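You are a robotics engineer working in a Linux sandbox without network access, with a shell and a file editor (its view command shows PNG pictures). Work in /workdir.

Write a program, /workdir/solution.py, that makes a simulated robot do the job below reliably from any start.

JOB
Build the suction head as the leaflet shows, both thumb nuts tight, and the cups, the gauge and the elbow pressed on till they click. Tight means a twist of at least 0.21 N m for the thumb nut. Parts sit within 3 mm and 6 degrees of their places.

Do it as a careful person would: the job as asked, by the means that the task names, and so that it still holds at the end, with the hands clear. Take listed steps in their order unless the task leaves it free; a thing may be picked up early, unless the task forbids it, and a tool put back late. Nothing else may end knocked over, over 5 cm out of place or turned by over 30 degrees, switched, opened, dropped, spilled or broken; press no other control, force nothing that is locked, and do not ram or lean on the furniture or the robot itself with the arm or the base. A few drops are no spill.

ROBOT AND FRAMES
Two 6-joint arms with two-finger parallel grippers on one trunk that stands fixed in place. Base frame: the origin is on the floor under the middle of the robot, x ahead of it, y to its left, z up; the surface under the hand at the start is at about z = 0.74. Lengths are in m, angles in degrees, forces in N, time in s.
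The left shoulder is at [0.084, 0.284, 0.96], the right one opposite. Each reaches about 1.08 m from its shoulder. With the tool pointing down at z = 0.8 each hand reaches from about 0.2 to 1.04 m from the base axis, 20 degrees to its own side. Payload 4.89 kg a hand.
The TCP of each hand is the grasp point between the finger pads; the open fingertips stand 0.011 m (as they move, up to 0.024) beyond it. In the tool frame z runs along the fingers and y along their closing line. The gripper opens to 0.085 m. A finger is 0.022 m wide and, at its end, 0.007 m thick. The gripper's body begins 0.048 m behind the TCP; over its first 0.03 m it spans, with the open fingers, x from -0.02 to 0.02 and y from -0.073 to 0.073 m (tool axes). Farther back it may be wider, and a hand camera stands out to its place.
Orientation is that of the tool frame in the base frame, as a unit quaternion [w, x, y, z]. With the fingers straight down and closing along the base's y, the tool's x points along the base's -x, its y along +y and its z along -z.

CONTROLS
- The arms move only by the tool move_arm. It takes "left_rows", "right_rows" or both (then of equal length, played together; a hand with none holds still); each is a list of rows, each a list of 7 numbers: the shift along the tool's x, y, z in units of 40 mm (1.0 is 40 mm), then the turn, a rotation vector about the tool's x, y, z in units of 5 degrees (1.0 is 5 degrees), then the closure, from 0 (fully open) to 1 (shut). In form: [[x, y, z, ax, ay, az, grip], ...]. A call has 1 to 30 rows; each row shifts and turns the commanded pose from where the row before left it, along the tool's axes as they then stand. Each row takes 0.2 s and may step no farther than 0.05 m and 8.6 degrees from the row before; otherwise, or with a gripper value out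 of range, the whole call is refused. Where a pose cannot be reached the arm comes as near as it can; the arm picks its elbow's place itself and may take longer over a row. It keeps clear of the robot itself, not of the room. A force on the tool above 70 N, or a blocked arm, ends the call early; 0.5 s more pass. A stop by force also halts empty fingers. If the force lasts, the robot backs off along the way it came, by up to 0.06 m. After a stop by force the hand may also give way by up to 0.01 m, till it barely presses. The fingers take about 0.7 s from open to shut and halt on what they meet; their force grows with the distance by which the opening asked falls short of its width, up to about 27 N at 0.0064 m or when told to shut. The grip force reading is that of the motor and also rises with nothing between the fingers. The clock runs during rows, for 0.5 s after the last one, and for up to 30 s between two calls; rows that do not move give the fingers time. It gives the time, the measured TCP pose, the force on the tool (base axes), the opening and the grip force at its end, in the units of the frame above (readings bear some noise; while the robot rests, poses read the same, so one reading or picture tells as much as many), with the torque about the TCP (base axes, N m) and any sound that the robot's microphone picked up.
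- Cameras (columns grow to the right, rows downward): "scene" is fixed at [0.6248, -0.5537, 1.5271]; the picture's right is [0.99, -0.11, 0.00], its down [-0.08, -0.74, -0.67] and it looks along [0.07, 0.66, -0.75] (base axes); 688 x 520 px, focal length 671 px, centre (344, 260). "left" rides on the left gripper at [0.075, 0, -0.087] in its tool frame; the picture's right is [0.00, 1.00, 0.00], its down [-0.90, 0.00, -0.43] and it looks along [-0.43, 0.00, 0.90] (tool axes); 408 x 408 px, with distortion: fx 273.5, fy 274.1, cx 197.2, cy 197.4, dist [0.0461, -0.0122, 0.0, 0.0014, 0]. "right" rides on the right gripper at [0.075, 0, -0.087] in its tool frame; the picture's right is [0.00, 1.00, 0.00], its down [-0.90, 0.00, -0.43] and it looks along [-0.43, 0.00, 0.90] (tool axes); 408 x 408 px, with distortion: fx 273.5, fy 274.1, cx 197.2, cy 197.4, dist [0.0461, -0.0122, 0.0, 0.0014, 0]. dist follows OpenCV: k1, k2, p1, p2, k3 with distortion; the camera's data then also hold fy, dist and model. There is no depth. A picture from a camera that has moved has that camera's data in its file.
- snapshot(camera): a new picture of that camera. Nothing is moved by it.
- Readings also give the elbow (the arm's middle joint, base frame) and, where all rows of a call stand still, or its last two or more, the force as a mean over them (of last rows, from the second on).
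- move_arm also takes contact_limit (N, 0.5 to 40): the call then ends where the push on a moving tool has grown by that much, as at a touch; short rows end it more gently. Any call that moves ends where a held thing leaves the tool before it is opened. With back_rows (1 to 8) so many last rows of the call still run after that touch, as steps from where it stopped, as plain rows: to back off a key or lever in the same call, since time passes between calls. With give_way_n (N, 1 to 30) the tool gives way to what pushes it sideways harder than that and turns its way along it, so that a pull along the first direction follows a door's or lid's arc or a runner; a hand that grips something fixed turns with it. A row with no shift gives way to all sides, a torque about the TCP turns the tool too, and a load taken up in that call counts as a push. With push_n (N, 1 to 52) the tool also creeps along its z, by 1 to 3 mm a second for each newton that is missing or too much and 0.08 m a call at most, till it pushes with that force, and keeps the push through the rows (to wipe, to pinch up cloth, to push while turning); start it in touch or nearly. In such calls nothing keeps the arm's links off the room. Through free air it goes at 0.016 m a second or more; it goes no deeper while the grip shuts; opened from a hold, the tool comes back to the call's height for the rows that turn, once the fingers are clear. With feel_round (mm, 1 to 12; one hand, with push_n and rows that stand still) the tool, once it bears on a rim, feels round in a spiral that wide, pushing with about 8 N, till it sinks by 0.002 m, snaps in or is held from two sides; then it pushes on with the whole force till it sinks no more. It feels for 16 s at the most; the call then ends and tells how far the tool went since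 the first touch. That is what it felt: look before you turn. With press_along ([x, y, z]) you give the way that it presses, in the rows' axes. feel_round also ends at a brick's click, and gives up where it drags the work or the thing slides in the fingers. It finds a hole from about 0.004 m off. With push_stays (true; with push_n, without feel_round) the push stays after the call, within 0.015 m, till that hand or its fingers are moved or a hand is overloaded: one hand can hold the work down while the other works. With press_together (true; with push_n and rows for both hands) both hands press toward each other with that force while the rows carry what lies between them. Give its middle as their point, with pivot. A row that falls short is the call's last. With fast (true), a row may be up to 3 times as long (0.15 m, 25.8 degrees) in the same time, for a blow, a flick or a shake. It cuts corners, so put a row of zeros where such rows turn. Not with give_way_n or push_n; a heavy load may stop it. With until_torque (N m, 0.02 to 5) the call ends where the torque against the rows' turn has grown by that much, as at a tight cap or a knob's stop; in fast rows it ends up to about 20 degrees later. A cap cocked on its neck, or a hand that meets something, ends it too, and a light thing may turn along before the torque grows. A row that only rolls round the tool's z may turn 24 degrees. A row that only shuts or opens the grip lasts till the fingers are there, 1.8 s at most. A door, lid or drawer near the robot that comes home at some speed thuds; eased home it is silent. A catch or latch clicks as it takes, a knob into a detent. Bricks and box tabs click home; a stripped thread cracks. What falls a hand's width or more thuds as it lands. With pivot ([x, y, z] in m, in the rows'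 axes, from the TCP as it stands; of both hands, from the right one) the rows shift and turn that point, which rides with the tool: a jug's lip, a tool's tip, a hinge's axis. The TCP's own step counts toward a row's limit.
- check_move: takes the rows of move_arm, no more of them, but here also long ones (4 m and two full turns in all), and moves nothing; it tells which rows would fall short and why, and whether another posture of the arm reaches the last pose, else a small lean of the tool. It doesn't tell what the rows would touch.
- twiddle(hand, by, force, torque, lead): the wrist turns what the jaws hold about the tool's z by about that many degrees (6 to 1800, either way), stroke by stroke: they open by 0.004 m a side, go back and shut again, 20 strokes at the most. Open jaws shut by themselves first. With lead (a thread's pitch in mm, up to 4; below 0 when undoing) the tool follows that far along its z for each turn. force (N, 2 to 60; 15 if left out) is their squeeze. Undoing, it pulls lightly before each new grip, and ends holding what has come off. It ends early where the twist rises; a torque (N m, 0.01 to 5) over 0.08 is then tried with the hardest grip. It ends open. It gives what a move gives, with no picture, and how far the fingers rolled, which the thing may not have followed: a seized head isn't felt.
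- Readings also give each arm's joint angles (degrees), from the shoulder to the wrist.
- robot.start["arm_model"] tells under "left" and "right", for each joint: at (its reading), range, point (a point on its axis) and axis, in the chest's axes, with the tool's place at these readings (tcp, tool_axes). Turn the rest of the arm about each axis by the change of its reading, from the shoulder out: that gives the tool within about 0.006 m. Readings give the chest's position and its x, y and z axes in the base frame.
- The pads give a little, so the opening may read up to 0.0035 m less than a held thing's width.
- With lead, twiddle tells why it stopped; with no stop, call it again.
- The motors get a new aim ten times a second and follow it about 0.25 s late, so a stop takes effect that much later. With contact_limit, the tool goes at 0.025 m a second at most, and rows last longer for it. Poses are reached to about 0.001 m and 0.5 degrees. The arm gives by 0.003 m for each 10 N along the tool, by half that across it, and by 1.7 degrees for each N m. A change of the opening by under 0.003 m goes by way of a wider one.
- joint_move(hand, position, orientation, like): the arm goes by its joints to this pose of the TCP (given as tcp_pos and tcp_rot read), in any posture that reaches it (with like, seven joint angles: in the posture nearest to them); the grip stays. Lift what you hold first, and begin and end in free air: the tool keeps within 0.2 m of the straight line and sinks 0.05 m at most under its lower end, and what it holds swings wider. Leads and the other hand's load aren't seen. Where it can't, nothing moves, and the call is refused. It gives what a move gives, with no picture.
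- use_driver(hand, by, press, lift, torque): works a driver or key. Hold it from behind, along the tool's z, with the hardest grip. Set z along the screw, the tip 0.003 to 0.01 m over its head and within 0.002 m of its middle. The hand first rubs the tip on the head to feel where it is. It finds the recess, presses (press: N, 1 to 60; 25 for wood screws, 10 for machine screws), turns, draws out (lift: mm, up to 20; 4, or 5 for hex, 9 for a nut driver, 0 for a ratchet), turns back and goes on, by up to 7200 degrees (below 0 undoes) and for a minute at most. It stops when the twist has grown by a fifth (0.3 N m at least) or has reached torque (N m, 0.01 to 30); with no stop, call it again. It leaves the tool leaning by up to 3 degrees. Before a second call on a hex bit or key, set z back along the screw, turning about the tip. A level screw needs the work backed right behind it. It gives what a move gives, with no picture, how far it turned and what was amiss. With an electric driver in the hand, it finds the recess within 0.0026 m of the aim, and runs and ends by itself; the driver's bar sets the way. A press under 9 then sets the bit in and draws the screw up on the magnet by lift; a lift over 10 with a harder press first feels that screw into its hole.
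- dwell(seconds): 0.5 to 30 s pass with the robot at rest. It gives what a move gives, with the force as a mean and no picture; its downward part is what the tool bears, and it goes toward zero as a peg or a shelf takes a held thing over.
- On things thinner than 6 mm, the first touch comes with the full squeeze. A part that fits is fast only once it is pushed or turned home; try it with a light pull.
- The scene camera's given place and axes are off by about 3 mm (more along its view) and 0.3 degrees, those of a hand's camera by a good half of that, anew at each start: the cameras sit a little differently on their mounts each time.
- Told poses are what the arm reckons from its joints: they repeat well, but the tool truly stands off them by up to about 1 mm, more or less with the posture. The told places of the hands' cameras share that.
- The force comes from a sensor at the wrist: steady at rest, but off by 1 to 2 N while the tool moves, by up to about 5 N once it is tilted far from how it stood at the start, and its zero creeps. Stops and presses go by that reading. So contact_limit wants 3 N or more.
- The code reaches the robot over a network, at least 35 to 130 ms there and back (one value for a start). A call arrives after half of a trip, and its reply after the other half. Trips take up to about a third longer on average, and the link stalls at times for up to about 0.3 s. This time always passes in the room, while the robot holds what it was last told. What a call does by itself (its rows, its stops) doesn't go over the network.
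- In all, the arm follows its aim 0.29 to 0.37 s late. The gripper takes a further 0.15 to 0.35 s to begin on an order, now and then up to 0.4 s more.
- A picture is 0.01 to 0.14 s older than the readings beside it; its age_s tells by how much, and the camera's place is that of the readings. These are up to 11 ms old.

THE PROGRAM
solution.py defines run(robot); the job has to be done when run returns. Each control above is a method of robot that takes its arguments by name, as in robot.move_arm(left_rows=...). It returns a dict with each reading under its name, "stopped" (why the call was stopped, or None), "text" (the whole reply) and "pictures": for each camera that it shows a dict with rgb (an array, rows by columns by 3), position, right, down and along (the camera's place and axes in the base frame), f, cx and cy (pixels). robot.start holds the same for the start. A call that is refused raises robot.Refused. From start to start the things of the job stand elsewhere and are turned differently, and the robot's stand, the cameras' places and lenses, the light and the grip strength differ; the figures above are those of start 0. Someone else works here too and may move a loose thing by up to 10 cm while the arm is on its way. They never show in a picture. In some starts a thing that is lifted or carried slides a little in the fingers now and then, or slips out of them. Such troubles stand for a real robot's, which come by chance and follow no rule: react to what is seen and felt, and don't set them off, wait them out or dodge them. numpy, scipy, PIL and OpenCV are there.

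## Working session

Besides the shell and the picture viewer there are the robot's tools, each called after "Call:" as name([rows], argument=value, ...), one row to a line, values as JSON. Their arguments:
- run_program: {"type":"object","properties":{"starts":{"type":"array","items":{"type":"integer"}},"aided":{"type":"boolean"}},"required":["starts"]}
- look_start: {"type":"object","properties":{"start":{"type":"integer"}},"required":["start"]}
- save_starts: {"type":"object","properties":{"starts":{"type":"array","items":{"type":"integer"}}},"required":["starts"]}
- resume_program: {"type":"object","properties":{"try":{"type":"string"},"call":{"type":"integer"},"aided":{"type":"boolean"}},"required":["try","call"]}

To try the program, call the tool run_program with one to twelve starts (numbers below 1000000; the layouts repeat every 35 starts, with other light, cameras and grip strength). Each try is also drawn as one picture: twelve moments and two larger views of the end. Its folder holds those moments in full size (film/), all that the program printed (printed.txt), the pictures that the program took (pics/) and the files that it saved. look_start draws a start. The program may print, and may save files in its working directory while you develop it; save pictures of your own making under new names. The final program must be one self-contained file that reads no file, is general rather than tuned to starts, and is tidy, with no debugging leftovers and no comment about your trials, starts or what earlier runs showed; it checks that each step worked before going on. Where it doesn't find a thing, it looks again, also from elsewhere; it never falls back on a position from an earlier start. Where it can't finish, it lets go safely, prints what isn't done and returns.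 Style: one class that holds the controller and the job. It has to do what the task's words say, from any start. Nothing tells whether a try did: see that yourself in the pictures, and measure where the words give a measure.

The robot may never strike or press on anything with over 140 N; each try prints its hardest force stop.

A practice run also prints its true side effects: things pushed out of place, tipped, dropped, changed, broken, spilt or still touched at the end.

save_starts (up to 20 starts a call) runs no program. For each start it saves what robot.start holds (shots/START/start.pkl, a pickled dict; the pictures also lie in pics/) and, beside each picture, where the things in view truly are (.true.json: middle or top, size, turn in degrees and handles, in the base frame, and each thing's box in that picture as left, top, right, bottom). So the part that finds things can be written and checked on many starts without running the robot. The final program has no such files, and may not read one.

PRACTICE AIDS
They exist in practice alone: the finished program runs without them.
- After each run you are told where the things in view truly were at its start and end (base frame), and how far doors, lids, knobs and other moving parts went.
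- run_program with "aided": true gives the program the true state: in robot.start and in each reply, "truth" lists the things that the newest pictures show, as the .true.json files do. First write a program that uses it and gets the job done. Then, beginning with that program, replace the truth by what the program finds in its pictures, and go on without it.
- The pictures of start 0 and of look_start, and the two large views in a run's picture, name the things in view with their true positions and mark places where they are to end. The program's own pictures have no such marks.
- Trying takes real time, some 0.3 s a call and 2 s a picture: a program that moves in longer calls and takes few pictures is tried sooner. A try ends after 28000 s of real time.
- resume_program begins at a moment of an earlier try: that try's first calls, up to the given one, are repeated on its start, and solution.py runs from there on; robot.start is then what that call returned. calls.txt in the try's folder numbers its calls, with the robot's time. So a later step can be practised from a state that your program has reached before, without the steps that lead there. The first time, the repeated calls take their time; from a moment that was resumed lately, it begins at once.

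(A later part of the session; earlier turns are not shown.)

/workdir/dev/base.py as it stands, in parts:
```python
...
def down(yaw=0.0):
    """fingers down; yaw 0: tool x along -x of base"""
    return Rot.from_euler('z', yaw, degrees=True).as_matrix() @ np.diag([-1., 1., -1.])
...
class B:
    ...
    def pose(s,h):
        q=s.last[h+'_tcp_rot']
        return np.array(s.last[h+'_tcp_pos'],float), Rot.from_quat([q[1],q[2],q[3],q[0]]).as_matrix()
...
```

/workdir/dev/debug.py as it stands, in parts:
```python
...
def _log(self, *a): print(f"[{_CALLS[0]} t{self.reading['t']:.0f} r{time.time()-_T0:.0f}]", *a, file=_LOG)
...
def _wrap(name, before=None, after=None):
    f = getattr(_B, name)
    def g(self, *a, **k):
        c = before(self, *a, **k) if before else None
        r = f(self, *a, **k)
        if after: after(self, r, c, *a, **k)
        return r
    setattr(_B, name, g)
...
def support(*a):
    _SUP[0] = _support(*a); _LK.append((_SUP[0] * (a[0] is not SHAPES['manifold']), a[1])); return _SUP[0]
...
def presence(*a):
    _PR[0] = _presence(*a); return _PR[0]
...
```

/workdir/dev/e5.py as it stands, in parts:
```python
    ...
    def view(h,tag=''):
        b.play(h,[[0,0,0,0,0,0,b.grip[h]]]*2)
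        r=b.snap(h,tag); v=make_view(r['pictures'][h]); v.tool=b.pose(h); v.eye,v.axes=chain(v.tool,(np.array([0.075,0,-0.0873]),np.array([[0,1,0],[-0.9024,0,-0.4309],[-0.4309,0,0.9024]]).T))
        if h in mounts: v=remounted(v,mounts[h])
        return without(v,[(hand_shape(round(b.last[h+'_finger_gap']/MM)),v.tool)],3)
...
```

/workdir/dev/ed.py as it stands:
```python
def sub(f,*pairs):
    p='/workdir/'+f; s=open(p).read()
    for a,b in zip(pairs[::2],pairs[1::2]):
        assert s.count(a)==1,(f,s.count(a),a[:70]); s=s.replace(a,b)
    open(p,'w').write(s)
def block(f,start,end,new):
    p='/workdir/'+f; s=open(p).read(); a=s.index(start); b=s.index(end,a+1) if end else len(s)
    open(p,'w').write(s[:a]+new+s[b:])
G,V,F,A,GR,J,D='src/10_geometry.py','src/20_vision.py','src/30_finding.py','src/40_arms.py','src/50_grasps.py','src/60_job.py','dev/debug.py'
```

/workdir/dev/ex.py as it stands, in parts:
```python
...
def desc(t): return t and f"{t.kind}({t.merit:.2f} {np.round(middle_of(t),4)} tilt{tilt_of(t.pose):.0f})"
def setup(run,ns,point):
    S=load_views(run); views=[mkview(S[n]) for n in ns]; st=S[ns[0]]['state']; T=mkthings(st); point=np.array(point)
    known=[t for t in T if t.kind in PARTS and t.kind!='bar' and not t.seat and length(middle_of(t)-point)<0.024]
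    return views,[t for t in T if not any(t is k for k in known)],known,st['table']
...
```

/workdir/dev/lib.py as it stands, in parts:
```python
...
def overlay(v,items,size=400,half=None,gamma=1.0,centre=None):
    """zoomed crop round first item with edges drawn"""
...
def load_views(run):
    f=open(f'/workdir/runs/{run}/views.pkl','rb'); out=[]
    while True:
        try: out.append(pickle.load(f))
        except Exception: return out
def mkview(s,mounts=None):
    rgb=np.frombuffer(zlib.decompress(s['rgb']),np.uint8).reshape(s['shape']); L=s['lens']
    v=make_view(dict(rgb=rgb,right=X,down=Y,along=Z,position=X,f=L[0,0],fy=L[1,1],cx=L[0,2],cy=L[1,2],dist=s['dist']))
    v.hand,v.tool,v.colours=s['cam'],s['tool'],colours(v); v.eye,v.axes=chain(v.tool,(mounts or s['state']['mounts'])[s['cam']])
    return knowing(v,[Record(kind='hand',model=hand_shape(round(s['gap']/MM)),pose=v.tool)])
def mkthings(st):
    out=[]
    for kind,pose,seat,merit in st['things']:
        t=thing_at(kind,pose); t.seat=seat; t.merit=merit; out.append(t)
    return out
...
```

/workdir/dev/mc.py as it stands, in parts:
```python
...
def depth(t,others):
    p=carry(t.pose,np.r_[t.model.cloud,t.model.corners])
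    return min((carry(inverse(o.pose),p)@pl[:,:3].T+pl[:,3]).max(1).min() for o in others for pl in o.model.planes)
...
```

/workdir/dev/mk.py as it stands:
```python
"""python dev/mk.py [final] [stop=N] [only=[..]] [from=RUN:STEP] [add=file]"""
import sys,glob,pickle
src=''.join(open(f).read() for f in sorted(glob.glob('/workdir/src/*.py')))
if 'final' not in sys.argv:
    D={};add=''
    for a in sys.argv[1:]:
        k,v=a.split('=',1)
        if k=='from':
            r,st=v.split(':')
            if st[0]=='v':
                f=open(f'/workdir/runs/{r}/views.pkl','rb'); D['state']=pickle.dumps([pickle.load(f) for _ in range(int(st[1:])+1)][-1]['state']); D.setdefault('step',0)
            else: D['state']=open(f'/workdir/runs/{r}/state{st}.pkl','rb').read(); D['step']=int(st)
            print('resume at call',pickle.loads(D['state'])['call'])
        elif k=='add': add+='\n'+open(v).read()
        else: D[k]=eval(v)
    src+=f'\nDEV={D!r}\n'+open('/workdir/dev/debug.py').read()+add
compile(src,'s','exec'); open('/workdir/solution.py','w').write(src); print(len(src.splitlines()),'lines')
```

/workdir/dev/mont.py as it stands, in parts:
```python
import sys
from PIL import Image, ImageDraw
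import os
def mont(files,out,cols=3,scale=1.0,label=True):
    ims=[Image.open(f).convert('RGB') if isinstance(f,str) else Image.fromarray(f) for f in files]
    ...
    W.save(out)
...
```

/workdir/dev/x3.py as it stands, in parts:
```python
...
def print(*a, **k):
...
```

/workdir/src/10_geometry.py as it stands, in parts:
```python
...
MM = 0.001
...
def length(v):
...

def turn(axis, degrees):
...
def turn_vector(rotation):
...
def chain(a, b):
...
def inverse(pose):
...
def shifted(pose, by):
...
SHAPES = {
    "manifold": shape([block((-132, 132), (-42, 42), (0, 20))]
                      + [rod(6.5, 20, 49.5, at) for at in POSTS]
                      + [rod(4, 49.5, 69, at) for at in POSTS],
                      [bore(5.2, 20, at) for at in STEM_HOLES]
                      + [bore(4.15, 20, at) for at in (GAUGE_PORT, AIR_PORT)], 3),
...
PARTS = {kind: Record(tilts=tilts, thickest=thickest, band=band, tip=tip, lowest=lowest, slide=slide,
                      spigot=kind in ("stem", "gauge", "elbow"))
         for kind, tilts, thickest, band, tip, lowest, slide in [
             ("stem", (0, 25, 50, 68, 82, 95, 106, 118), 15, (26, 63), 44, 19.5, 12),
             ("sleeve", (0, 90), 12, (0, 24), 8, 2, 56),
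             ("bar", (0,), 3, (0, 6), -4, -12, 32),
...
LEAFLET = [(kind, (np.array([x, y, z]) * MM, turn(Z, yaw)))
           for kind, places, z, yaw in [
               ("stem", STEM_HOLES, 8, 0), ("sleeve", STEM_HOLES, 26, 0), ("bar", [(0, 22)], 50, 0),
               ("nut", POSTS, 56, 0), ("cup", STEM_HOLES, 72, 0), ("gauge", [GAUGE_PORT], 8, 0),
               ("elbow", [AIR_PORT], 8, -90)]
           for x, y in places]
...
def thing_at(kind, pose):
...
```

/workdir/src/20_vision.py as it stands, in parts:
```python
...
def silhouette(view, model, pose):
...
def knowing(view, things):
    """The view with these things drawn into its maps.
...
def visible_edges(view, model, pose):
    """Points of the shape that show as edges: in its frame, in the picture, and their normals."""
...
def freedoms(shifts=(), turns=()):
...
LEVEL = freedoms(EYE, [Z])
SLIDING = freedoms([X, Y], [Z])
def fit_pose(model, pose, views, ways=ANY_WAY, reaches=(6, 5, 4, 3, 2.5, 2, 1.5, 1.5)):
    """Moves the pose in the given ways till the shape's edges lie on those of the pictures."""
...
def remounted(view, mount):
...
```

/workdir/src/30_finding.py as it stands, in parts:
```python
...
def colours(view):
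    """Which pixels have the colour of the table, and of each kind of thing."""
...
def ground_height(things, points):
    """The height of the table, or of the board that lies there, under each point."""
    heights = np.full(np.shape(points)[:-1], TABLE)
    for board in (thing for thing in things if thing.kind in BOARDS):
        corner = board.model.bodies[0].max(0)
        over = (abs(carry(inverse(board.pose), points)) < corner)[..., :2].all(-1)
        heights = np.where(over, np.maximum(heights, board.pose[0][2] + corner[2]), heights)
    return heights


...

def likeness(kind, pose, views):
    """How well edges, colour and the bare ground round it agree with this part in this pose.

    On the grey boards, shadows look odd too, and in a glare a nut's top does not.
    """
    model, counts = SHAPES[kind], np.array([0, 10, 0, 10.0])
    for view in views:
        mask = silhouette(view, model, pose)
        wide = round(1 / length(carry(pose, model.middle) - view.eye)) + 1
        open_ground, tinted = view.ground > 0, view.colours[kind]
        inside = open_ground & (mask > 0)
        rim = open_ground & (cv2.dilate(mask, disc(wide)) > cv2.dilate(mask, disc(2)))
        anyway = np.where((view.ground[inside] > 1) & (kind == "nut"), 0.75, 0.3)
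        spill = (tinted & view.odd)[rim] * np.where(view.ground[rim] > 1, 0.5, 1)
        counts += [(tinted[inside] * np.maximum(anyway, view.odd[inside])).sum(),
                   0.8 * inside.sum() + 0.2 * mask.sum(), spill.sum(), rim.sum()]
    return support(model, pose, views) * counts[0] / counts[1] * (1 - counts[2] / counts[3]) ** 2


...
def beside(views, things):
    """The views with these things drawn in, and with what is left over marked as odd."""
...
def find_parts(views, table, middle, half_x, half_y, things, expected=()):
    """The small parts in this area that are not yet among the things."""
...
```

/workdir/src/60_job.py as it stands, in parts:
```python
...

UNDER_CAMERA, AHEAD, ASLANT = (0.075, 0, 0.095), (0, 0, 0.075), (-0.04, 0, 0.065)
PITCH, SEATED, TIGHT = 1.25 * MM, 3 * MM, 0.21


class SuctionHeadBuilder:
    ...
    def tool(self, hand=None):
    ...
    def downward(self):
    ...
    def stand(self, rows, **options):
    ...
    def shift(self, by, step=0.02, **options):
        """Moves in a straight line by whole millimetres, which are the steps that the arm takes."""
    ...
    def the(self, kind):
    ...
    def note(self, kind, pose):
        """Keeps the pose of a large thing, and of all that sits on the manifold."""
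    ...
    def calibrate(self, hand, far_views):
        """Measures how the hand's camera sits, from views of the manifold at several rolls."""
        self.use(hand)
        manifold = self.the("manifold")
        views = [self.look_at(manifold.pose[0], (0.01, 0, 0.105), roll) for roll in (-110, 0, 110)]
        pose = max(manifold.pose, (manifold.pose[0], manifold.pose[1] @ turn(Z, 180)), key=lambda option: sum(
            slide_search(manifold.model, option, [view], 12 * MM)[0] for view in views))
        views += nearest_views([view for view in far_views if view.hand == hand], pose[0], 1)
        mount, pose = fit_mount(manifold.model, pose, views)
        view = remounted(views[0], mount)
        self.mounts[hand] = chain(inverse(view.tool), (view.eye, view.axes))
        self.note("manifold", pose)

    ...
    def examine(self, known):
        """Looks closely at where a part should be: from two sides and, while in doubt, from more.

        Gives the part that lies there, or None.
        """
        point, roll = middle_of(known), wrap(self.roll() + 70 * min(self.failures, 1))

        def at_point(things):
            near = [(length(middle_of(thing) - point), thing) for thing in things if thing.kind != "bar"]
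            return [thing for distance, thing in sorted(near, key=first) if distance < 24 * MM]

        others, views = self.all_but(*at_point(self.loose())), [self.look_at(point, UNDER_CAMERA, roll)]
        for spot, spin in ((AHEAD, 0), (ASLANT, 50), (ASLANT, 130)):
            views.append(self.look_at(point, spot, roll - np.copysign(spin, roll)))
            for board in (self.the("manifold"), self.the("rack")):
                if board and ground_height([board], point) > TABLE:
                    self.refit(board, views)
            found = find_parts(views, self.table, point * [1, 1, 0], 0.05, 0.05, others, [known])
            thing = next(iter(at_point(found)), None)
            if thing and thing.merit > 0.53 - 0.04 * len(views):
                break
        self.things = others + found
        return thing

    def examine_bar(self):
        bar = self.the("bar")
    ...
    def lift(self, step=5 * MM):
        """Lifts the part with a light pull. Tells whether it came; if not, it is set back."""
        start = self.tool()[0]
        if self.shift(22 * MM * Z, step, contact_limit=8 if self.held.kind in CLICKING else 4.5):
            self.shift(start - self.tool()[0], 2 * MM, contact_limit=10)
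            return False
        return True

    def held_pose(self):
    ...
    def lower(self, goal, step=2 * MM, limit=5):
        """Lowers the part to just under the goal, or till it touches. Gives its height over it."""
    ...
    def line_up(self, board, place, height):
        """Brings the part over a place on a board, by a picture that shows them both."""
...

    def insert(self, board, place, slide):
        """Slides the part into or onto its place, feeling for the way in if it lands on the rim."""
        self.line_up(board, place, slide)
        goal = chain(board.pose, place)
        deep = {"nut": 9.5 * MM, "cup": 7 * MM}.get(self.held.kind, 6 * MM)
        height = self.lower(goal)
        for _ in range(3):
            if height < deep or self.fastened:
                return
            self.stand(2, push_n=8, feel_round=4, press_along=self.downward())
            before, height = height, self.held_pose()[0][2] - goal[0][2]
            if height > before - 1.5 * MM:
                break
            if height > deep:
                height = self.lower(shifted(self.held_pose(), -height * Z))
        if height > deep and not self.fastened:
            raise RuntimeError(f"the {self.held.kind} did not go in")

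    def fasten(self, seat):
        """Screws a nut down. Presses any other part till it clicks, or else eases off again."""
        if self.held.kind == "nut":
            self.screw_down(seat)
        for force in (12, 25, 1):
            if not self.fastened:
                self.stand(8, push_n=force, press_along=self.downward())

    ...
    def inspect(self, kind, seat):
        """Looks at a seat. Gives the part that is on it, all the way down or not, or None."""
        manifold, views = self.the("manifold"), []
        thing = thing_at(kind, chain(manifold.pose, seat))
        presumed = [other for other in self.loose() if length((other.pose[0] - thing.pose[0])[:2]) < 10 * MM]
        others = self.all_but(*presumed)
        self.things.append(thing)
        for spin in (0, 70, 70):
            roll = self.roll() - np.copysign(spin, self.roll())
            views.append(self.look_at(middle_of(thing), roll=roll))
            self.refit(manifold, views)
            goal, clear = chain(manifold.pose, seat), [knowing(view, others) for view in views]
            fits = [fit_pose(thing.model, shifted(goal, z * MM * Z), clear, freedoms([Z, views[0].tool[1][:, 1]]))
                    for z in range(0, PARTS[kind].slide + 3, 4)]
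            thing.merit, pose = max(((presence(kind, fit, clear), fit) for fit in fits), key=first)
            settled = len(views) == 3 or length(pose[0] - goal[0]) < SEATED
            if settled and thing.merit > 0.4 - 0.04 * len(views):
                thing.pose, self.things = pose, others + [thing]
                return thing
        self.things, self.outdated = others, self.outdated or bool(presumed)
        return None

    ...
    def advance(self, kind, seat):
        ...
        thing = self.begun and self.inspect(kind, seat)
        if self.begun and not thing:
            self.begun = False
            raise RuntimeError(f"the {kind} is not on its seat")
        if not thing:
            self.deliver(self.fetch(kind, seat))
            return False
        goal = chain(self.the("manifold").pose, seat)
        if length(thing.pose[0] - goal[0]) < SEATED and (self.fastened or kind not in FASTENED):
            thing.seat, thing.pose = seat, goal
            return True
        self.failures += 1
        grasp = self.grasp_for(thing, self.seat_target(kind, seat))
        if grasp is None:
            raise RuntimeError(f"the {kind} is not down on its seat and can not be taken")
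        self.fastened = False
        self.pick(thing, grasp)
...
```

View /workdir/v/a.png

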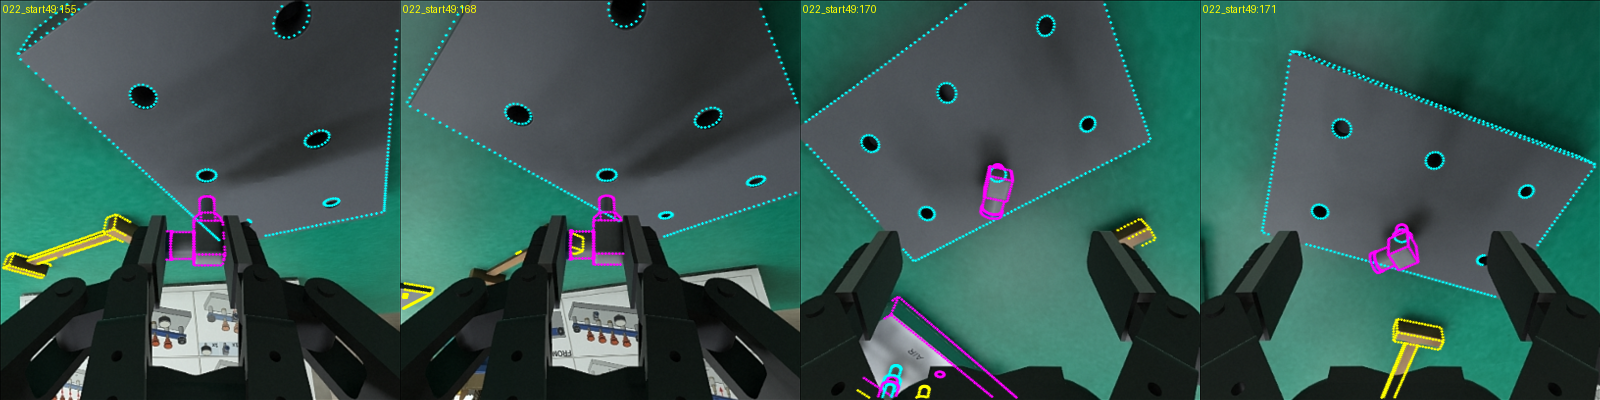

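```bash
cd /workdir && cat dev/ex.py dev/lib.py | head -120; grep -h " examine v" runs/02[12]_*/log.txt /dev/null -H | sed 's/runs.//; s/.log.txt:[^]]*\]//' | awk '{split($5,a,"("); if (a[2]!="" && a[2]<0.42) print}' | cut -c1-130; echo; grep -H "refit" runs/02[12]_*/log.txt | awk '$NF<0.47' | sed 's/runs.//; s/.log.txt:[^]]*\]//' | cut -c1-100
```

```text
exec(open('/workdir/dev/plan.py').read())
def desc(t): return t and f"{t.kind}({t.merit:.2f} {np.round(middle_of(t),4)} tilt{tilt_of(t.pose):.0f})"
def setup(run,ns,point):
    S=load_views(run); views=[mkview(S[n]) for n in ns]; st=S[ns[0]]['state']; T=mkthings(st); point=np.array(point)
    known=[t for t in T if t.kind in PARTS and t.kind!='bar' and not t.seat and length(middle_of(t)-point)<0.024]
    return views,[t for t in T if not any(t is k for k in known)],known,st['table']
def reex(run,ns,p,show=None):
    views,T,known,table=setup(run,ns,p); t0=time.time(); pt=middle_of(known[0]) if known else np.array(p)
    F=find_parts(views,table,pt*[1,1,0],.05,.05,T,known[:1]); print(run,ns,[desc(k) for k in known],'->',[desc(t) for t in F],'%.1fs'%(time.time()-t0))
    if show is not None and F: show+=[overlay(v,[(F[0].model,F[0].pose)],250) for v in views]
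import sys, glob, pickle, time
sys.path.insert(0,'/workdir/dev')
from mont import mont
for _f in sorted(glob.glob('/workdir/src/*.py')): 
    pass
exec(compile(''.join(open(f).read() for f in sorted(glob.glob('/workdir/src/*.py'))),'allsrc','exec'))
np.set_printoptions(legacy="1.25",precision=4,suppress=True,linewidth=160)
def rdpose(rd,h):
    q=rd[h+'_tcp_rot']; return np.array(rd[h+'_tcp_pos'],float),Rotation.from_quat([q[1],q[2],q[3],q[0]]).as_matrix()
NOM=(np.array([0.075,0,-0.0873]),np.array([[0,1,0],[-0.9024,0,-0.4309],[-0.4309,0,0.9024]]).T)
def shotview(s):
    v=make_view(s['pic'])
    if s['cam']!='scene':
        v.tool=rdpose(s['rd'],s['cam']); v.gap=s['rd'][s['cam']+'_finger_gap']
        v.eye,v.axes=chain(v.tool,NOM)
        v=knowing(v,[Record(kind='hand',model=hand_shape(round(v.gap/MM)),pose=v.tool)])
    v.colours=colours(v)
    return v
def overlay(v,items,size=400,half=None,gamma=1.0,centre=None):
    """zoomed crop round first item with edges drawn"""
    px=project(v,carry(items[0][1],items[0][0].corners)); c=(px.min(0)+px.max(0))/2 if centre is None else centre
    half=half or np.ptp(px,axis=0).max()/2+10
    k=size/(2*half); M=np.array([[k,0,size/2-k*c[0]],[0,k,size/2-k*c[1]]])
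    im=255*(v.rgb/255)**gamma
    im=np.ascontiguousarray(cv2.warpAffine(im,M,(size,size),flags=cv2.INTER_CUBIC).clip(0,255).astype(np.uint8))
    for (m,p),col in zip(items,itertools.cycle([(255,0,255),(255,255,0),(0,255,255)])):
        for q in visible_edges(v,m,p)[1]:
            cv2.circle(im,tuple(((q*k+M[:,2])*16).astype(int)),12,col,-1,cv2.LINE_AA,4)
    return im
import zlib
def load_views(run):
    f=open(f'/workdir/runs/{run}/views.pkl','rb'); out=[]
    while True:
        try: out.append(pickle.load(f))
        except Exception: return out
def mkview(s,mounts=None):
    rgb=np.frombuffer(zlib.decompress(s['rgb']),np.uint8).reshape(s['shape']); L=s['lens']
    v=make_view(dict(rgb=rgb,right=X,down=Y,along=Z,position=X,f=L[0,0],fy=L[1,1],cx=L[0,2],cy=L[1,2],dist=s['dist']))
    v.hand,v.tool,v.colours=s['cam'],s['tool'],colours(v); v.eye,v.axes=chain(v.tool,(mounts or s['state']['mounts'])[s['cam']])
    return knowing(v,[Record(kind='hand',model=hand_shape(round(s['gap']/MM)),pose=v.tool)])
def mkthings(st):
    out=[]
    for kind,pose,seat,merit in st['things']:
        t=thing_at(kind,pose); t.seat=seat; t.merit=merit; out.append(t)
    return out
def full(s,size=612,extra=(),half=204,centre=None,gamma=1.0,draw=True):
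    v=mkview(s); T=mkthings(s['state']); h=s['state']['held']
    items=[(t.model,t.pose) for t in T if t.kind!='leaflet']+list(extra) or [(SHAPES['nut'],(Z*0,EYE))]
    if h and s['cam']==s['state']['hand']: items.append((SHAPES[h['kind']],chain(v.tool,h['hold'])))
    c=np.array([203.5,203.5]) if centre is None else np.array(centre,float) if len(centre)==2 else project(v,np.array(centre))
    if not draw: v.depth[:]=0
    return overlay(v,items,size,half,gamma,c)
021_start48  examine v156 left elbow(0.31 [0.7358 0.2045 0.7635] tilt0) [ 0.1 -0.2 -2.9] new: []
021_start60  examine v158 left elbow(0.32 [0.5824 0.3311 0.7635] tilt0) [-0.1  0.2 -1.7] new: []
021_start76  examine v21 left stem(0.41 [0.6249 0.2228 0.783 ] tilt0) [0.  0.1 0. ] new: []
021_start76  examine v171 right elbow(0.30 [0.5762 0.2942 0.7635] tilt0) [ 0.8 -0.6 -0. ] new: []
022_start36  examine v167 left elbow(0.32 [0.7984 0.3024 0.7635] tilt3) [ 0.3  1.4 -1.7] new: []
022_start37  examine v152 right nut(0.37 [0.66   0.1598 0.7537] tilt90) [-0.5 -0.4  0.2] new: []
022_start40  examine v152 left elbow(0.33 [0.6228 0.283  0.7635] tilt1) [-0.2  0.4 -1.6] new: []
022_start49  examine v173 right elbow(0.25 [0.7707 0.0836 0.7635] tilt0) [ 0.  -0.  -2.2] new: []
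022_start62  examine v150 left gauge(0.40 [0.6282 0.3713 0.7662] tilt0) [ 0.2 -0.3 -0.3] new: []
022_start64  examine v141 left elbow(0.36 [0.6445 0.3115 0.7635] tilt0) [ 0.3 -0.3 -1.8] new: []
022_start66  examine v22 left stem(0.40 [0.758  0.3173 0.783 ] tilt0) [0.  1.1 0. ] new: []
022_start66  examine v30 left stem(0.38 [0.7056 0.3465 0.783 ] tilt0) [0.1 0.2 0. ] new: []
022_start66  examine v146 left elbow(0.33 [0.7588 0.3105 0.7635] tilt0) [-0.5 -0.  -2. ] new: []
022_start67  examine v144 left elbow(0.33 [0.6803 0.3978 0.7635] tilt0) [-0.  -0.4 -1.6] new: []
022_start69  examine v59 right sleeve(0.24 [ 0.7732 -0.3388  0.752 ] tilt0) [-0.   0.6 -6. ] new: []

021_start58   refit v93 manifold [-0.23 -0.16] 0.07 sup 0.46
021_start58   refit v94 manifold [-0.18  0.01] 0.17 sup 0.46
021_start58   refit v95 manifold [-0.23 -0.16] -0.01 sup 0.46
021_start58   refit v96 manifold [0.09 0.01] 0.06 sup 0.46
021_start58   refit v97 manifold [0.07 0.12] 0.0 sup 0.45
021_start58   refit v98 manifold [ 0.2  -0.11] -0.03 sup 0.46
022_start49 TROUBLE v156 pres0.65 RuntimeError: the rack is not where it was ['install', 'advance', 
```

```bash
cd /workdir && cat > /tmp/a.py <<'EOF'
exec(open('/workdir/dev/ex.py').read())
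ims=[]
for run,ns,p in [('022_start49',[169,170,171,172],[0.7707,0.0836,0.7635]),('021_start76',[167,168,169,170],[0.5762,0.2942,0.7635]),('022_start69',[55,56,57,58],[0.7732,-0.3388,0.758])]:
    views,T,known,table=setup(run,ns,p)
    F=find_parts(views,table,np.array(p)*[1,1,0],.05,.05,T,known[:1]); t=F[0]; print(run,desc(t),[ (x.kind, x.pose[0].round(3)) for x in T if x.kind in('plate','rack')])
    for v in beside(views,T):
        m=silhouette(v,t.model,t.pose)>0
        print('  sup %.2f tinted %.2f odd %.2f ground %.2f lk %.2f'%(support(t.model,t.pose,[v]),v.colours[t.kind][m].mean(),v.odd[m].mean(),(v.ground[m]>0).mean(),likeness(t.kind,t.pose,[v])), np.median(v.rgb[m],0))
        v.depth[:]=0; ims.append(overlay(v,[(t.model,t.pose)],250,half=45))
cv2.imwrite('/workdir/v/a.png',np.vstack([np.hstack(ims[i:i+4]) for i in range(0,12,4)])[...,::-1])
S=load_views('022_start49'); s=S[155]; v=mkview(s); T=mkthings(s['state']); h=s['state']['held']
v=knowing(v,[Record(kind='load',model=SHAPES['elbow'],pose=chain(v.tool,h['hold']))]); rack=[t for t in T if t.kind=='rack'][0]
v=knowing(v,[t for t in T if t.kind not in('rack','leaflet','wall')])
p=fit_pose(rack.model,rack.pose,[v],SLIDING); print(support(rack.model,rack.pose,[v]),support(rack.model,p,[v]),(p[0]-rack.pose[0])/MM,len(visible_edges(v,rack.model,p)[0]), (v.depth<9).mean())
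EOF
OMP_NUM_THREADS=1 python /tmp/a.py
```

```text
022_start49 elbow(0.25 [0.7707 0.0836 0.7635] tilt0) [('plate', array([ 0.711, -0.382,  0.74 ])), ('rack', array([0.776, 0.119, 0.74 ]))]
  sup 0.43 tinted 1.00 odd 0.91 ground 1.00 lk 0.40 [122. 128. 135.]
  sup 0.39 tinted 0.96 odd 0.70 ground 1.00 lk 0.23 [ 96. 103. 110.]
  sup 0.37 tinted 0.92 odd 0.48 ground 0.95 lk 0.18 [71. 77. 81.]
  sup 0.34 tinted 0.91 odd 0.65 ground 1.00 lk 0.19 [67. 71. 87.]
021_start76 elbow(0.30 [0.5762 0.2942 0.7635] tilt0) [('plate', array([ 0.657, -0.296,  0.74 ])), ('rack', array([0.627, 0.253, 0.74 ]))]
  sup 0.56 tinted 1.00 odd 0.91 ground 1.00 lk 0.49 [159. 153. 151.]
  sup 0.50 tinted 0.97 odd 0.64 ground 1.00 lk 0.32 [108. 104. 101.]
  sup 0.47 tinted 0.98 odd 0.33 ground 0.97 lk 0.20 [100.  98.  91.]
  sup 0.37 tinted 0.98 odd 0.58 ground 0.95 lk 0.22 [102. 100.  99.]
022_start69 sleeve(0.24 [ 0.7732 -0.3388  0.752 ] tilt0) [('plate', array([ 0.657, -0.377,  0.74 ])), ('rack', array([0.711, 0.255, 0.74 ]))]
  sup 0.59 tinted 0.78 odd 0.78 ground 0.78 lk 0.43 [212.  207.5 198. ]
  sup 0.32 tinted 0.88 odd 0.46 ground 0.63 lk 0.17 [106. 119. 100.]
  sup 0.43 tinted 0.88 odd 0.61 ground 0.76 lk 0.19 [87. 92. 81.]
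  sup 0.46 tinted 1.00 odd 0.69 ground 0.86 lk 0.22 [167. 165. 149.]
0.22632503269551618 0.33374681566592024 [0.1991 0.2917 0.    ] 242 0.31377354863514034
```

View /workdir/v/a.png

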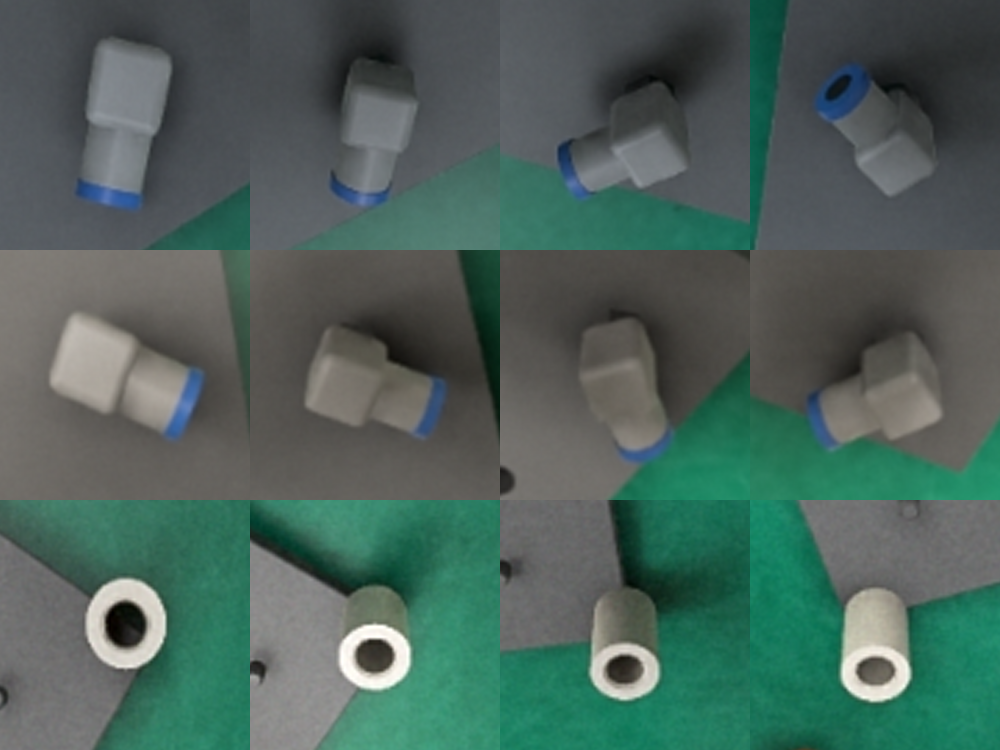

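```bash
cd /workdir && cat > /tmp/a.py <<'EOF'
exec(open('/workdir/dev/ex.py').read())
import os,re
for d in sorted(glob.glob('/workdir/runs/02[12]_*')):
    run=os.path.basename(d); S=load_views(run); st=S[20]['state']; M=[t for t in mkthings(st) if t.kind=='manifold'][0]
    out=[]
    for ns in ((12,13,14),(15,16,17)):
        vs=[mkview(S[n],st['mounts']) for n in ns]; p=fit_pose(M.model,M.pose,vs,SLIDING)
        out+=[round(support(M.model,p,[v]),2) for v in vs]
    log=open(d+'/log.txt').read(); m=re.findall(r'INSPECT v(\d+)\+\d elbow',log); y=None
    if m:
        s=S[int(m[-1])]; v=mkview(s); T=mkthings(s['state']); M=[t for t in T if t.kind=='manifold'][0]
        p=fit_pose(M.model,M.pose,[knowing(v,[t for t in T if t.kind not in('manifold','leaflet','wall')])],SLIDING)
        goal=chain(p,LEAFLET[-1][1]); c=[knowing(v,[t for t in T if t.kind!='elbow'])]
        y=[]
        for a in (0,8,-8):
            f=fit_pose(SHAPES['elbow'],(goal[0],turn(Z,a)@goal[1]),c,freedoms([Z,v.tool[1][:,1]],[Z])); y.append(round(turn_vector(f[1]@goal[1].T)[2],1))
        y.append(((f[0]-goal[0])/MM).round(1))
    print(run,out,y)
EOF
OMP_NUM_THREADS=1 python /tmp/a.py
```

```text
021_start46 [0.65, 0.58, 0.67, 0.54, 0.71, 0.65] None
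021_start47 [0.75, 0.7, 0.76, 0.73, 0.75, 0.88] [1.1, 1.2, 1.0, array([0. , 1. , 0.9])]
021_start48 [0.75, 0.75, 0.63, 0.71, 0.64, 0.79] [-1.2, -1.2, -1.2, array([0.1, 0.1, 0.9])]
021_start50 [0.82, 0.78, 0.78, 0.72, 0.76, 0.72] [0.1, 0.2, -4.6, array([-0. , -0.5, -0.3])]
021_start51 [0.73, 0.76, 0.78, 0.72, 0.7, 0.78] [0.5, 0.6, 0.5, array([ 0.1, -0. ,  1.1])]
021_start54 [0.74, 0.74, 0.8, 0.7, 0.71, 0.74] [-0.6, -0.6, -0.5, array([-0.1,  0.1,  1.1])]
021_start58 [0.71, 0.69, 0.74, 0.72, 0.63, 0.68] [0.4, 0.5, 0.4, array([-0.1,  0.1,  0.9])]
021_start59 [0.82, 0.7, 0.76, 0.69, 0.68, 0.84] [-0.4, -0.4, -1.6, array([ 0.1, -0.8,  0.8])]
021_start60 [0.72, 0.68, 0.74, 0.75, 0.71, 0.89] [-1.2, -1.2, -1.3, array([ 0. , -0.2,  0.9])]
021_start61 [0.74, 0.68, 0.77, 0.75, 0.69, 0.71] [-0.4, -0.4, -0.4, array([-0.1,  0. ,  0.9])]
021_start74 [0.74, 0.77, 0.74, 0.67, 0.69, 0.6] [0.1, 5.1, -11.2, array([ 0.1, -0.8,  0.8])]
021_start76 [0.76, 0.69, 0.75, 0.7, 0.69, 0.76] [0.2, 0.3, -3.1, array([ 0. , -0.4,  1. ])]
022_start36 [0.85, 0.76, 0.78, 0.74, 0.71, 0.9] [-0.0, 0.0, -4.4, array([ 0. , -0.8,  0.5])]
022_start37 [0.57, 0.63, 0.73, 0.75, 0.71, 0.79] [-0.4, -0.3, -0.8, array([ 0. , -0.2,  1.1])]
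022_start40 [0.69, 0.73, 0.71, 0.76, 0.75, 0.76] [0.3, 0.3, 0.3, array([0.1, 0.1, 1.2])]
022_start42 [0.69, 0.7, 0.75, 0.76, 0.73, 0.86] [0.5, 1.1, -2.7, array([ 0.1, -0.1,  0.8])]
022_start49 [0.74, 0.76, 0.8, 0.71, 0.68, 0.71] [0.8, 0.9, -0.5, array([-0.1,  0.2,  0.6])]
022_start62 [0.63, 0.61, 0.64, 0.82, 0.67, 0.78] [0.7, 0.8, 0.7, array([0.2, 0.2, 1. ])]
022_start63 [0.68, 0.73, 0.7, 0.73, 0.73, 0.8] [0.1, 0.2, 0.1, array([-0.1,  0.1,  1.1])]
022_start64 [0.63, 0.65, 0.75, 0.7, 0.7, 0.84] [-0.1, 0.0, -0.3, array([ 0.1, -0. ,  1.3])]
022_start66 [0.9, 0.8, 0.77, 0.63, 0.63, 0.8] [-1.4, -1.2, -1.6, array([ 0.1, -0.4,  1.2])]
022_start67 [0.7, 0.68, 0.77, 0.75, 0.71, 0.88] [-1.3, -1.1, -1.6, array([ 0.1, -0.5,  1. ])]
022_start68 [0.64, 0.71, 0.74, 0.74, 0.74, 0.8] [0.4, 0.5, 0.4, array([0.2, 0.3, 0.9])]
022_start69 [0.67, 0.73, 0.8, 0.73, 0.76, 0.93] [0.1, 0.1, 0.1, array([ 0.1, -0. ,  1. ])]
```

```bash
cd /workdir && cp solution.py /tmp/sol_keep.py && cat > solution.py <<'EOF'
def run(robot):
    def show(tag, r):
        print(tag, r["left_tcp_pos"], r["left_wrist_force"], r["stopped"], [l for l in r["text"].splitlines() if l.startswith("heard")])
    show("start", robot.start)
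    show("dwell", robot.dwell(seconds=1))
    for k in range(10):
        show("up", robot.move_arm(left_rows=[[0, 0, -0.025, 0, 0, 0, 1]] + [[0, 0, 0, 0, 0, 0, 1]] * 2))
EOF
```

```text
(no output)
```

Call:
resume_program(try="021_start46", call=545)

```text
start 46: the program ran to its end; ended at 991 s after 11 calls; force stops 0; side effects: sh cup0 is still touched; picture: runs/023_start46/film.png
truly, at the start (base frame, m): vacuum manifold middle [0.614, 0.048, 0.774], turned 146.0 degrees; brass stem middle [0.707, 0.283, 0.783], turned -82.0 degrees; nylon sleeve middle [0.9, -0.218, 0.752], turned -39.0 degrees; brass stem middle [0.715, 0.223, 0.783], turned -82.0 degrees; nylon sleeve middle [0.608, -0.256, 0.76], turned -143.0 degrees; brass stem middle [0.766, 0.291, 0.783], turned -82.0 degrees; nylon sleeve middle [0.746, -0.341, 0.76], turned 59.0 degrees; brass stem middle [0.775, 0.231, 0.783], turned -82.0 degrees; nylon sleeve middle [0.534, -0.169, 0.752], turned 170.0 degrees; clamp bar middle [0.792, -0.047, 0.757], turned -89.0 degrees; suction cup middle [0.761, -0.396, 0.752], turned -166.0 degrees; suction cup middle [0.525, -0.217, 0.752], turned -123.0 degrees; suction cup middle [0.852, -0.182, 0.752], turned 59.0 degrees; suction cup middle [0.688, -0.313, 0.76], turned -155.0 degrees; thumb nut middle [0.668, -0.424, 0.747], turned 146.0 degrees; thumb nut middle [0.669, -0.12, 0.747], turned -52.0 degrees
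truly, at the end (base frame, m): vacuum manifold middle [0.613, 0.046, 0.774], turned 146.0 degrees; brass stem middle [0.583, 0.041, 0.784], turned -105.0 degrees; nylon sleeve middle [0.584, 0.041, 0.778], turned -46.0 degrees; brass stem middle [0.656, -0.009, 0.784], turned -98.0 degrees; nylon sleeve middle [0.619, 0.016, 0.778], turned -133.0 degrees; brass stem middle [0.547, 0.065, 0.784], turned -116.0 degrees; nylon sleeve middle [0.547, 0.065, 0.778], turned 103.0 degrees; brass stem middle [0.619, 0.016, 0.784], turned -113.0 degrees; nylon sleeve middle [0.656, -0.01, 0.778], turned 148.0 degrees; clamp bar middle [0.601, 0.028, 0.793], turned -34.0 degrees; suction cup middle [0.547, 0.065, 0.824], turned 159.0 degrees; suction cup middle [0.656, -0.009, 0.824], turned -97.0 degrees; suction cup middle [0.619, 0.016, 0.824], turned 70.0 degrees; suction cup middle [0.583, 0.041, 0.824], turned -128.0 degrees; thumb nut middle [0.505, 0.093, 0.803], turned 164.0 degrees; thumb nut middle [0.697, -0.037, 0.803], turned -63.0 degrees
start [0.3599, 0.4997, 0.9993] [0.3, 0.1, 0.1] None []
dwell [0.3599, 0.4997, 0.9993] [0.2, 0.2, 0.2] None []
up [0.3599, 0.4999, 1.0005] [-0.1, 0.3, 0.4] None []
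up [0.3599, 0.5, 1.0005] [0.3, 0.2, 0.2] None []
up [0.3605, 0.4999, 1.0022] [0.1, 0.0, 0.3] None []
up [0.3601, 0.4999, 1.0034] [0.1, 0.2, 0.1] None []
up [0.3601, 0.5005, 1.0046] [0.1, 0.3, 0.1] None []
up [0.3599, 0.5, 1.0049] [0.1, 0.2, 0.0] None []
up [0.3601, 0.5002, 1.0063] [0.1, 0.3, 0.0] None []
up [0.3599, 0.4998, 1.0077] [0.1, 0.3, -0.1] None []
up [0.3599, 0.4998, 1.0076] [0.5, 0.2, -0.1] None []
up [0.3601, 0.5, 1.0089] [0.4, 0.3, 0.2] None []
```

```bash
cd /workdir && sed -i 's/left_/right_/g; s/range(10)/range(14)/' solution.py
```

```text
(no output)
```

Call:
resume_program(try="021_start46", call=545)

```text
start 46: the program ran to its end; ended at 998 s after 15 calls; force stops 0; side effects: sh cup0 is still touched; picture: runs/024_start46/film.png
truly, at the start (base frame, m): vacuum manifold middle [0.614, 0.048, 0.774], turned 146.0 degrees; brass stem middle [0.707, 0.283, 0.783], turned -82.0 degrees; nylon sleeve middle [0.9, -0.218, 0.752], turned -39.0 degrees; brass stem middle [0.715, 0.223, 0.783], turned -82.0 degrees; nylon sleeve middle [0.608, -0.256, 0.76], turned -143.0 degrees; brass stem middle [0.766, 0.291, 0.783], turned -82.0 degrees; nylon sleeve middle [0.746, -0.341, 0.76], turned 59.0 degrees; brass stem middle [0.775, 0.231, 0.783], turned -82.0 degrees; nylon sleeve middle [0.534, -0.169, 0.752], turned 170.0 degrees; clamp bar middle [0.792, -0.047, 0.757], turned -89.0 degrees; suction cup middle [0.761, -0.396, 0.752], turned -166.0 degrees; suction cup middle [0.525, -0.217, 0.752], turned -123.0 degrees; suction cup middle [0.852, -0.182, 0.752], turned 59.0 degrees; suction cup middle [0.688, -0.313, 0.76], turned -155.0 degrees; thumb nut middle [0.668, -0.424, 0.747], turned 146.0 degrees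; thumb nut middle [0.669, -0.12, 0.747], turned -52.0 degrees
truly, at the end (base frame, m): vacuum manifold middle [0.613, 0.046, 0.774], turned 146.0 degrees; brass stem middle [0.583, 0.041, 0.784], turned -105.0 degrees; nylon sleeve middle [0.584, 0.041, 0.778], turned -46.0 degrees; brass stem middle [0.656, -0.009, 0.784], turned -98.0 degrees; nylon sleeve middle [0.619, 0.016, 0.778], turned -133.0 degrees; brass stem middle [0.547, 0.065, 0.784], turned -116.0 degrees; nylon sleeve middle [0.547, 0.065, 0.778], turned 103.0 degrees; brass stem middle [0.619, 0.015, 0.784], turned -113.0 degrees; nylon sleeve middle [0.656, -0.01, 0.778], turned 148.0 degrees; clamp bar middle [0.601, 0.028, 0.793], turned -34.0 degrees; suction cup middle [0.547, 0.065, 0.826], turned 159.0 degrees; suction cup middle [0.656, -0.009, 0.824], turned -97.0 degrees; suction cup middle [0.619, 0.015, 0.824], turned 70.0 degrees; suction cup middle [0.583, 0.041, 0.824], turned -128.0 degrees; thumb nut middle [0.505, 0.093, 0.803], turned 164.0 degrees; thumb nut middle [0.697, -0.037, 0.803], turned -63.0 degrees
start [0.5461, 0.0649, 0.844] [-3.6, -1.9, 23.1] None []
dwell [0.5461, 0.0649, 0.844] [-3.5, -2.1, 23.1] None []
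up [0.5462, 0.065, 0.844] [-3.9, -2.6, 21.6] None []
up [0.546, 0.0647, 0.844] [-3.2, -1.7, 19.7] None []
up [0.5461, 0.0649, 0.844] [-3.3, -2.1, 18.2] None []
up [0.546, 0.0647, 0.844] [-2.2, -0.2, 15.0] None []
up [0.5461, 0.0649, 0.844] [-3.0, -1.1, 12.7] None []
up [0.5458, 0.0646, 0.844] [-1.9, -0.4, 10.8] None []
up [0.5459, 0.0648, 0.844] [-1.9, -0.9, 8.5] None []
up [0.5459, 0.0648, 0.844] [-1.7, -0.6, 6.2] None []
up [0.5458, 0.0647, 0.844] [-1.6, -1.6, 4.3] None []
up [0.5458, 0.0647, 0.844] [-1.1, -0.5, 2.8] None []
up [0.5456, 0.0645, 0.8441] [-0.7, -0.7, 0.1] None []
up [0.5456, 0.0643, 0.8445] [-0.5, -0.6, -0.3] None []
up [0.5454, 0.0641, 0.8446] [-0.3, -0.8, -3.5] None []
up [0.5457, 0.0648, 0.8465] [0.2, 0.2, 0.3] None ['heard: pop']
```

```bash
cd /workdir && python - <<'EOF'
exec(open('/workdir/dev/ed.py').read())
sub(J, '''        for force in (12, 25, 1):
''', '''        for force in (12, 25):
''',
'''        """Screws a nut down. Presses any other part till it clicks, or else eases off again."""''',
'''        """Screws a nut down; presses any other part, till it clicks."""''',
'''        start = self.tool()[0]
        if self.shift(22 * MM * Z, step''', '''        start, push = self.tool()[0], self.reading[self.hand + "_wrist_force"][2]
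        if push > 6:
            self.shift(push * GIVE * Z)
        if self.shift(22 * MM * Z, step''',
'''PITCH, SEATED, TIGHT = 1.25 * MM, 3 * MM, 0.21
''', '''PITCH = 1.25 * MM  # of the studs' thread
TIGHT = 0.21  # N m
GIVE = 0.42 * MM  # of arm and pads, for each newton of push
''',
'''UNDER_CAMERA, AHEAD, ASLANT = (0.075, 0, 0.095), (0, 0, 0.075), (-0.04, 0, 0.065)
''', '''# Spots in the tool frame at which a thing is looked at.
UNDER_CAMERA, AHEAD, ASLANT = (0.075, 0, 0.095), (0, 0, 0.075), (-0.04, 0, 0.065)
''',
'''        view = remounted(views[0], mount)
        self.mounts[hand] = chain(inverse(view.tool), (view.eye, view.axes))
''', '''        views = [remounted(view, mount) for view in views[:3]]
        if min(support(manifold.model, pose, [view]) for view in views) < 0.36:
            raise RuntimeError("the manifold is not where it was")
        self.mounts[hand] = chain(inverse(views[0].tool), (views[0].eye, views[0].axes))
''',
'''                break
        self.things = others + found
        return thing
''', '''                break
        if thing is None and known.merit > 0.45:
            thing = still_there(known, [knowing(view, others + found) for view in views])
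            found += [thing] if thing else []
        self.things = others + found
        return thing
''',
'''            fits = [fit_pose(thing.model, shifted(goal, z * MM * Z), clear, freedoms([Z, views[0].tool[1][:, 1]]))
                    for z in range(0, PARTS[kind].slide + 3, 4)]
''', '''            ways = freedoms([Z, views[0].tool[1][:, 1]], [Z] * (kind == "elbow"))
            fits = [fit_pose(thing.model, shifted(goal, z * MM * Z), clear, ways)
                    for z in range(0, PARTS[kind].slide + 3, 4)]
''',
'''            settled = len(views) == 3 or length(pose[0] - goal[0]) < SEATED
''', '''            settled = len(views) == 3 or is_seated(pose, goal)
''',
'''        if length(thing.pose[0] - goal[0]) < SEATED and (self.fastened''', '''        if is_seated(thing.pose, goal) and (self.fastened''')
block(J, '    def insert(self', '    def fasten(self', '''    def insert(self, board, place, slide):
        """Slides the part into or onto its place. Where it catches: pushes, then feels for the way in."""
        self.line_up(board, place, slide)
        goal = chain(board.pose, place)
        deep = {"nut": 9.5 * MM, "cup": 7 * MM}.get(self.held.kind, 6 * MM)
        height, stalls = self.lower(goal), 0
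        while height > deep and not self.fastened:
            if stalls == 0:
                self.stand(6, push_n=8, press_along=self.downward())
            elif stalls == 1:
                self.stand(2, push_n=8, press_along=self.downward(), feel_round=4)
            else:
                raise RuntimeError(f"the {self.held.kind} did not go in")
            before, height = height, self.held_pose()[0][2] - goal[0][2]
            stalls = 0 if height < before - 1.5 * MM else stalls + 1
            if height > deep and not stalls:
                height = self.lower(shifted(self.held_pose(), -height * Z))

''')
sub(F, '''    """The height of the table, or of the board that lies there, under each point."""''',
'''    """The height of the table under each point, or of a board that lies there or right beside."""''',
'''points)) < corner)[..., :2].all(-1)''', '''points)) < corner + 3 * MM)[..., :2].all(-1)''',
'''def likeness(kind, pose, views):''', '''def still_there(known, views):
    """The part as it lies now, if its edges show about where it was; else None."""
    thing = thing_at(known.kind, fit_pose(known.model, known.pose, views, LEVEL))
    thing.merit = presence(thing.kind, thing.pose, views)
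    return thing if thing.merit > 0.28 else None


def is_seated(pose, goal):
    """Whether a part is on its seat. As it can't be lower than that, a low fit counts for less."""
    off, turned = chain(inverse(goal), pose)
    return length(off * [1, 1, 1 if off[2] > 0 else 0.6]) < 3 * MM and length(turn_vector(turned)) < 5


def likeness(kind, pose, views):''')
EOF
cat > dev/x5.py <<'EOF'

# ---- dev: provoke rim landings, and wrong beliefs about the manifold
_rng = np.random.default_rng(DEV.get("seed", 0))
def _miss(s, r, c, b, p, h):
    d = turn(Z, _rng.uniform(0, 360)) @ X * _rng.uniform(0.8, DEV.get("miss", 2.2)) * MM
    s.shift(d); _log(s, "  PROVOKE", (d / MM).round(1))
_wrap("line_up", after=_miss)
def _wrong(s, kind, seat):
    k = [i for i, x in enumerate(LEAFLET) if x[1] is seat][0]
    if k in DEV.get("wrong", ()):
        m = s.the("manifold"); d = turn(Z, _rng.uniform(0, 360)) @ X * _rng.uniform(0.02, 0.08); a = _rng.uniform(-20, 20)
        s.note("manifold", (m.pose[0] + d, turn(Z, a) @ m.pose[1])); _log(s, "  WRONG", d.round(3), round(a))
_wrap("install", _wrong)
EOF
python dev/mk.py add=dev/x5.py "wrong=[2,12]"; tail -22 solution.py | head -8; grep -n "^DEV" solution.py | cut -c1-100
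```

```text
1840 lines
            b = _B(robot)
            if "only" in DEV:
                inst = _B.install
                _B.install = lambda s, kind, seat: [i for i, x in enumerate(LEAFLET) if x[1] is seat][0] not in DEV["only"] or inst(s, kind, seat)
        (experiment if "experiment" in globals() else _B.build)(b)
        _log(b, "END")
    except SystemExit: print("dev stop", file=_LOG)
    except Exception: print(traceback.format_exc(), file=_LOG)
1733:DEV={'wrong': [2, 12]}
```

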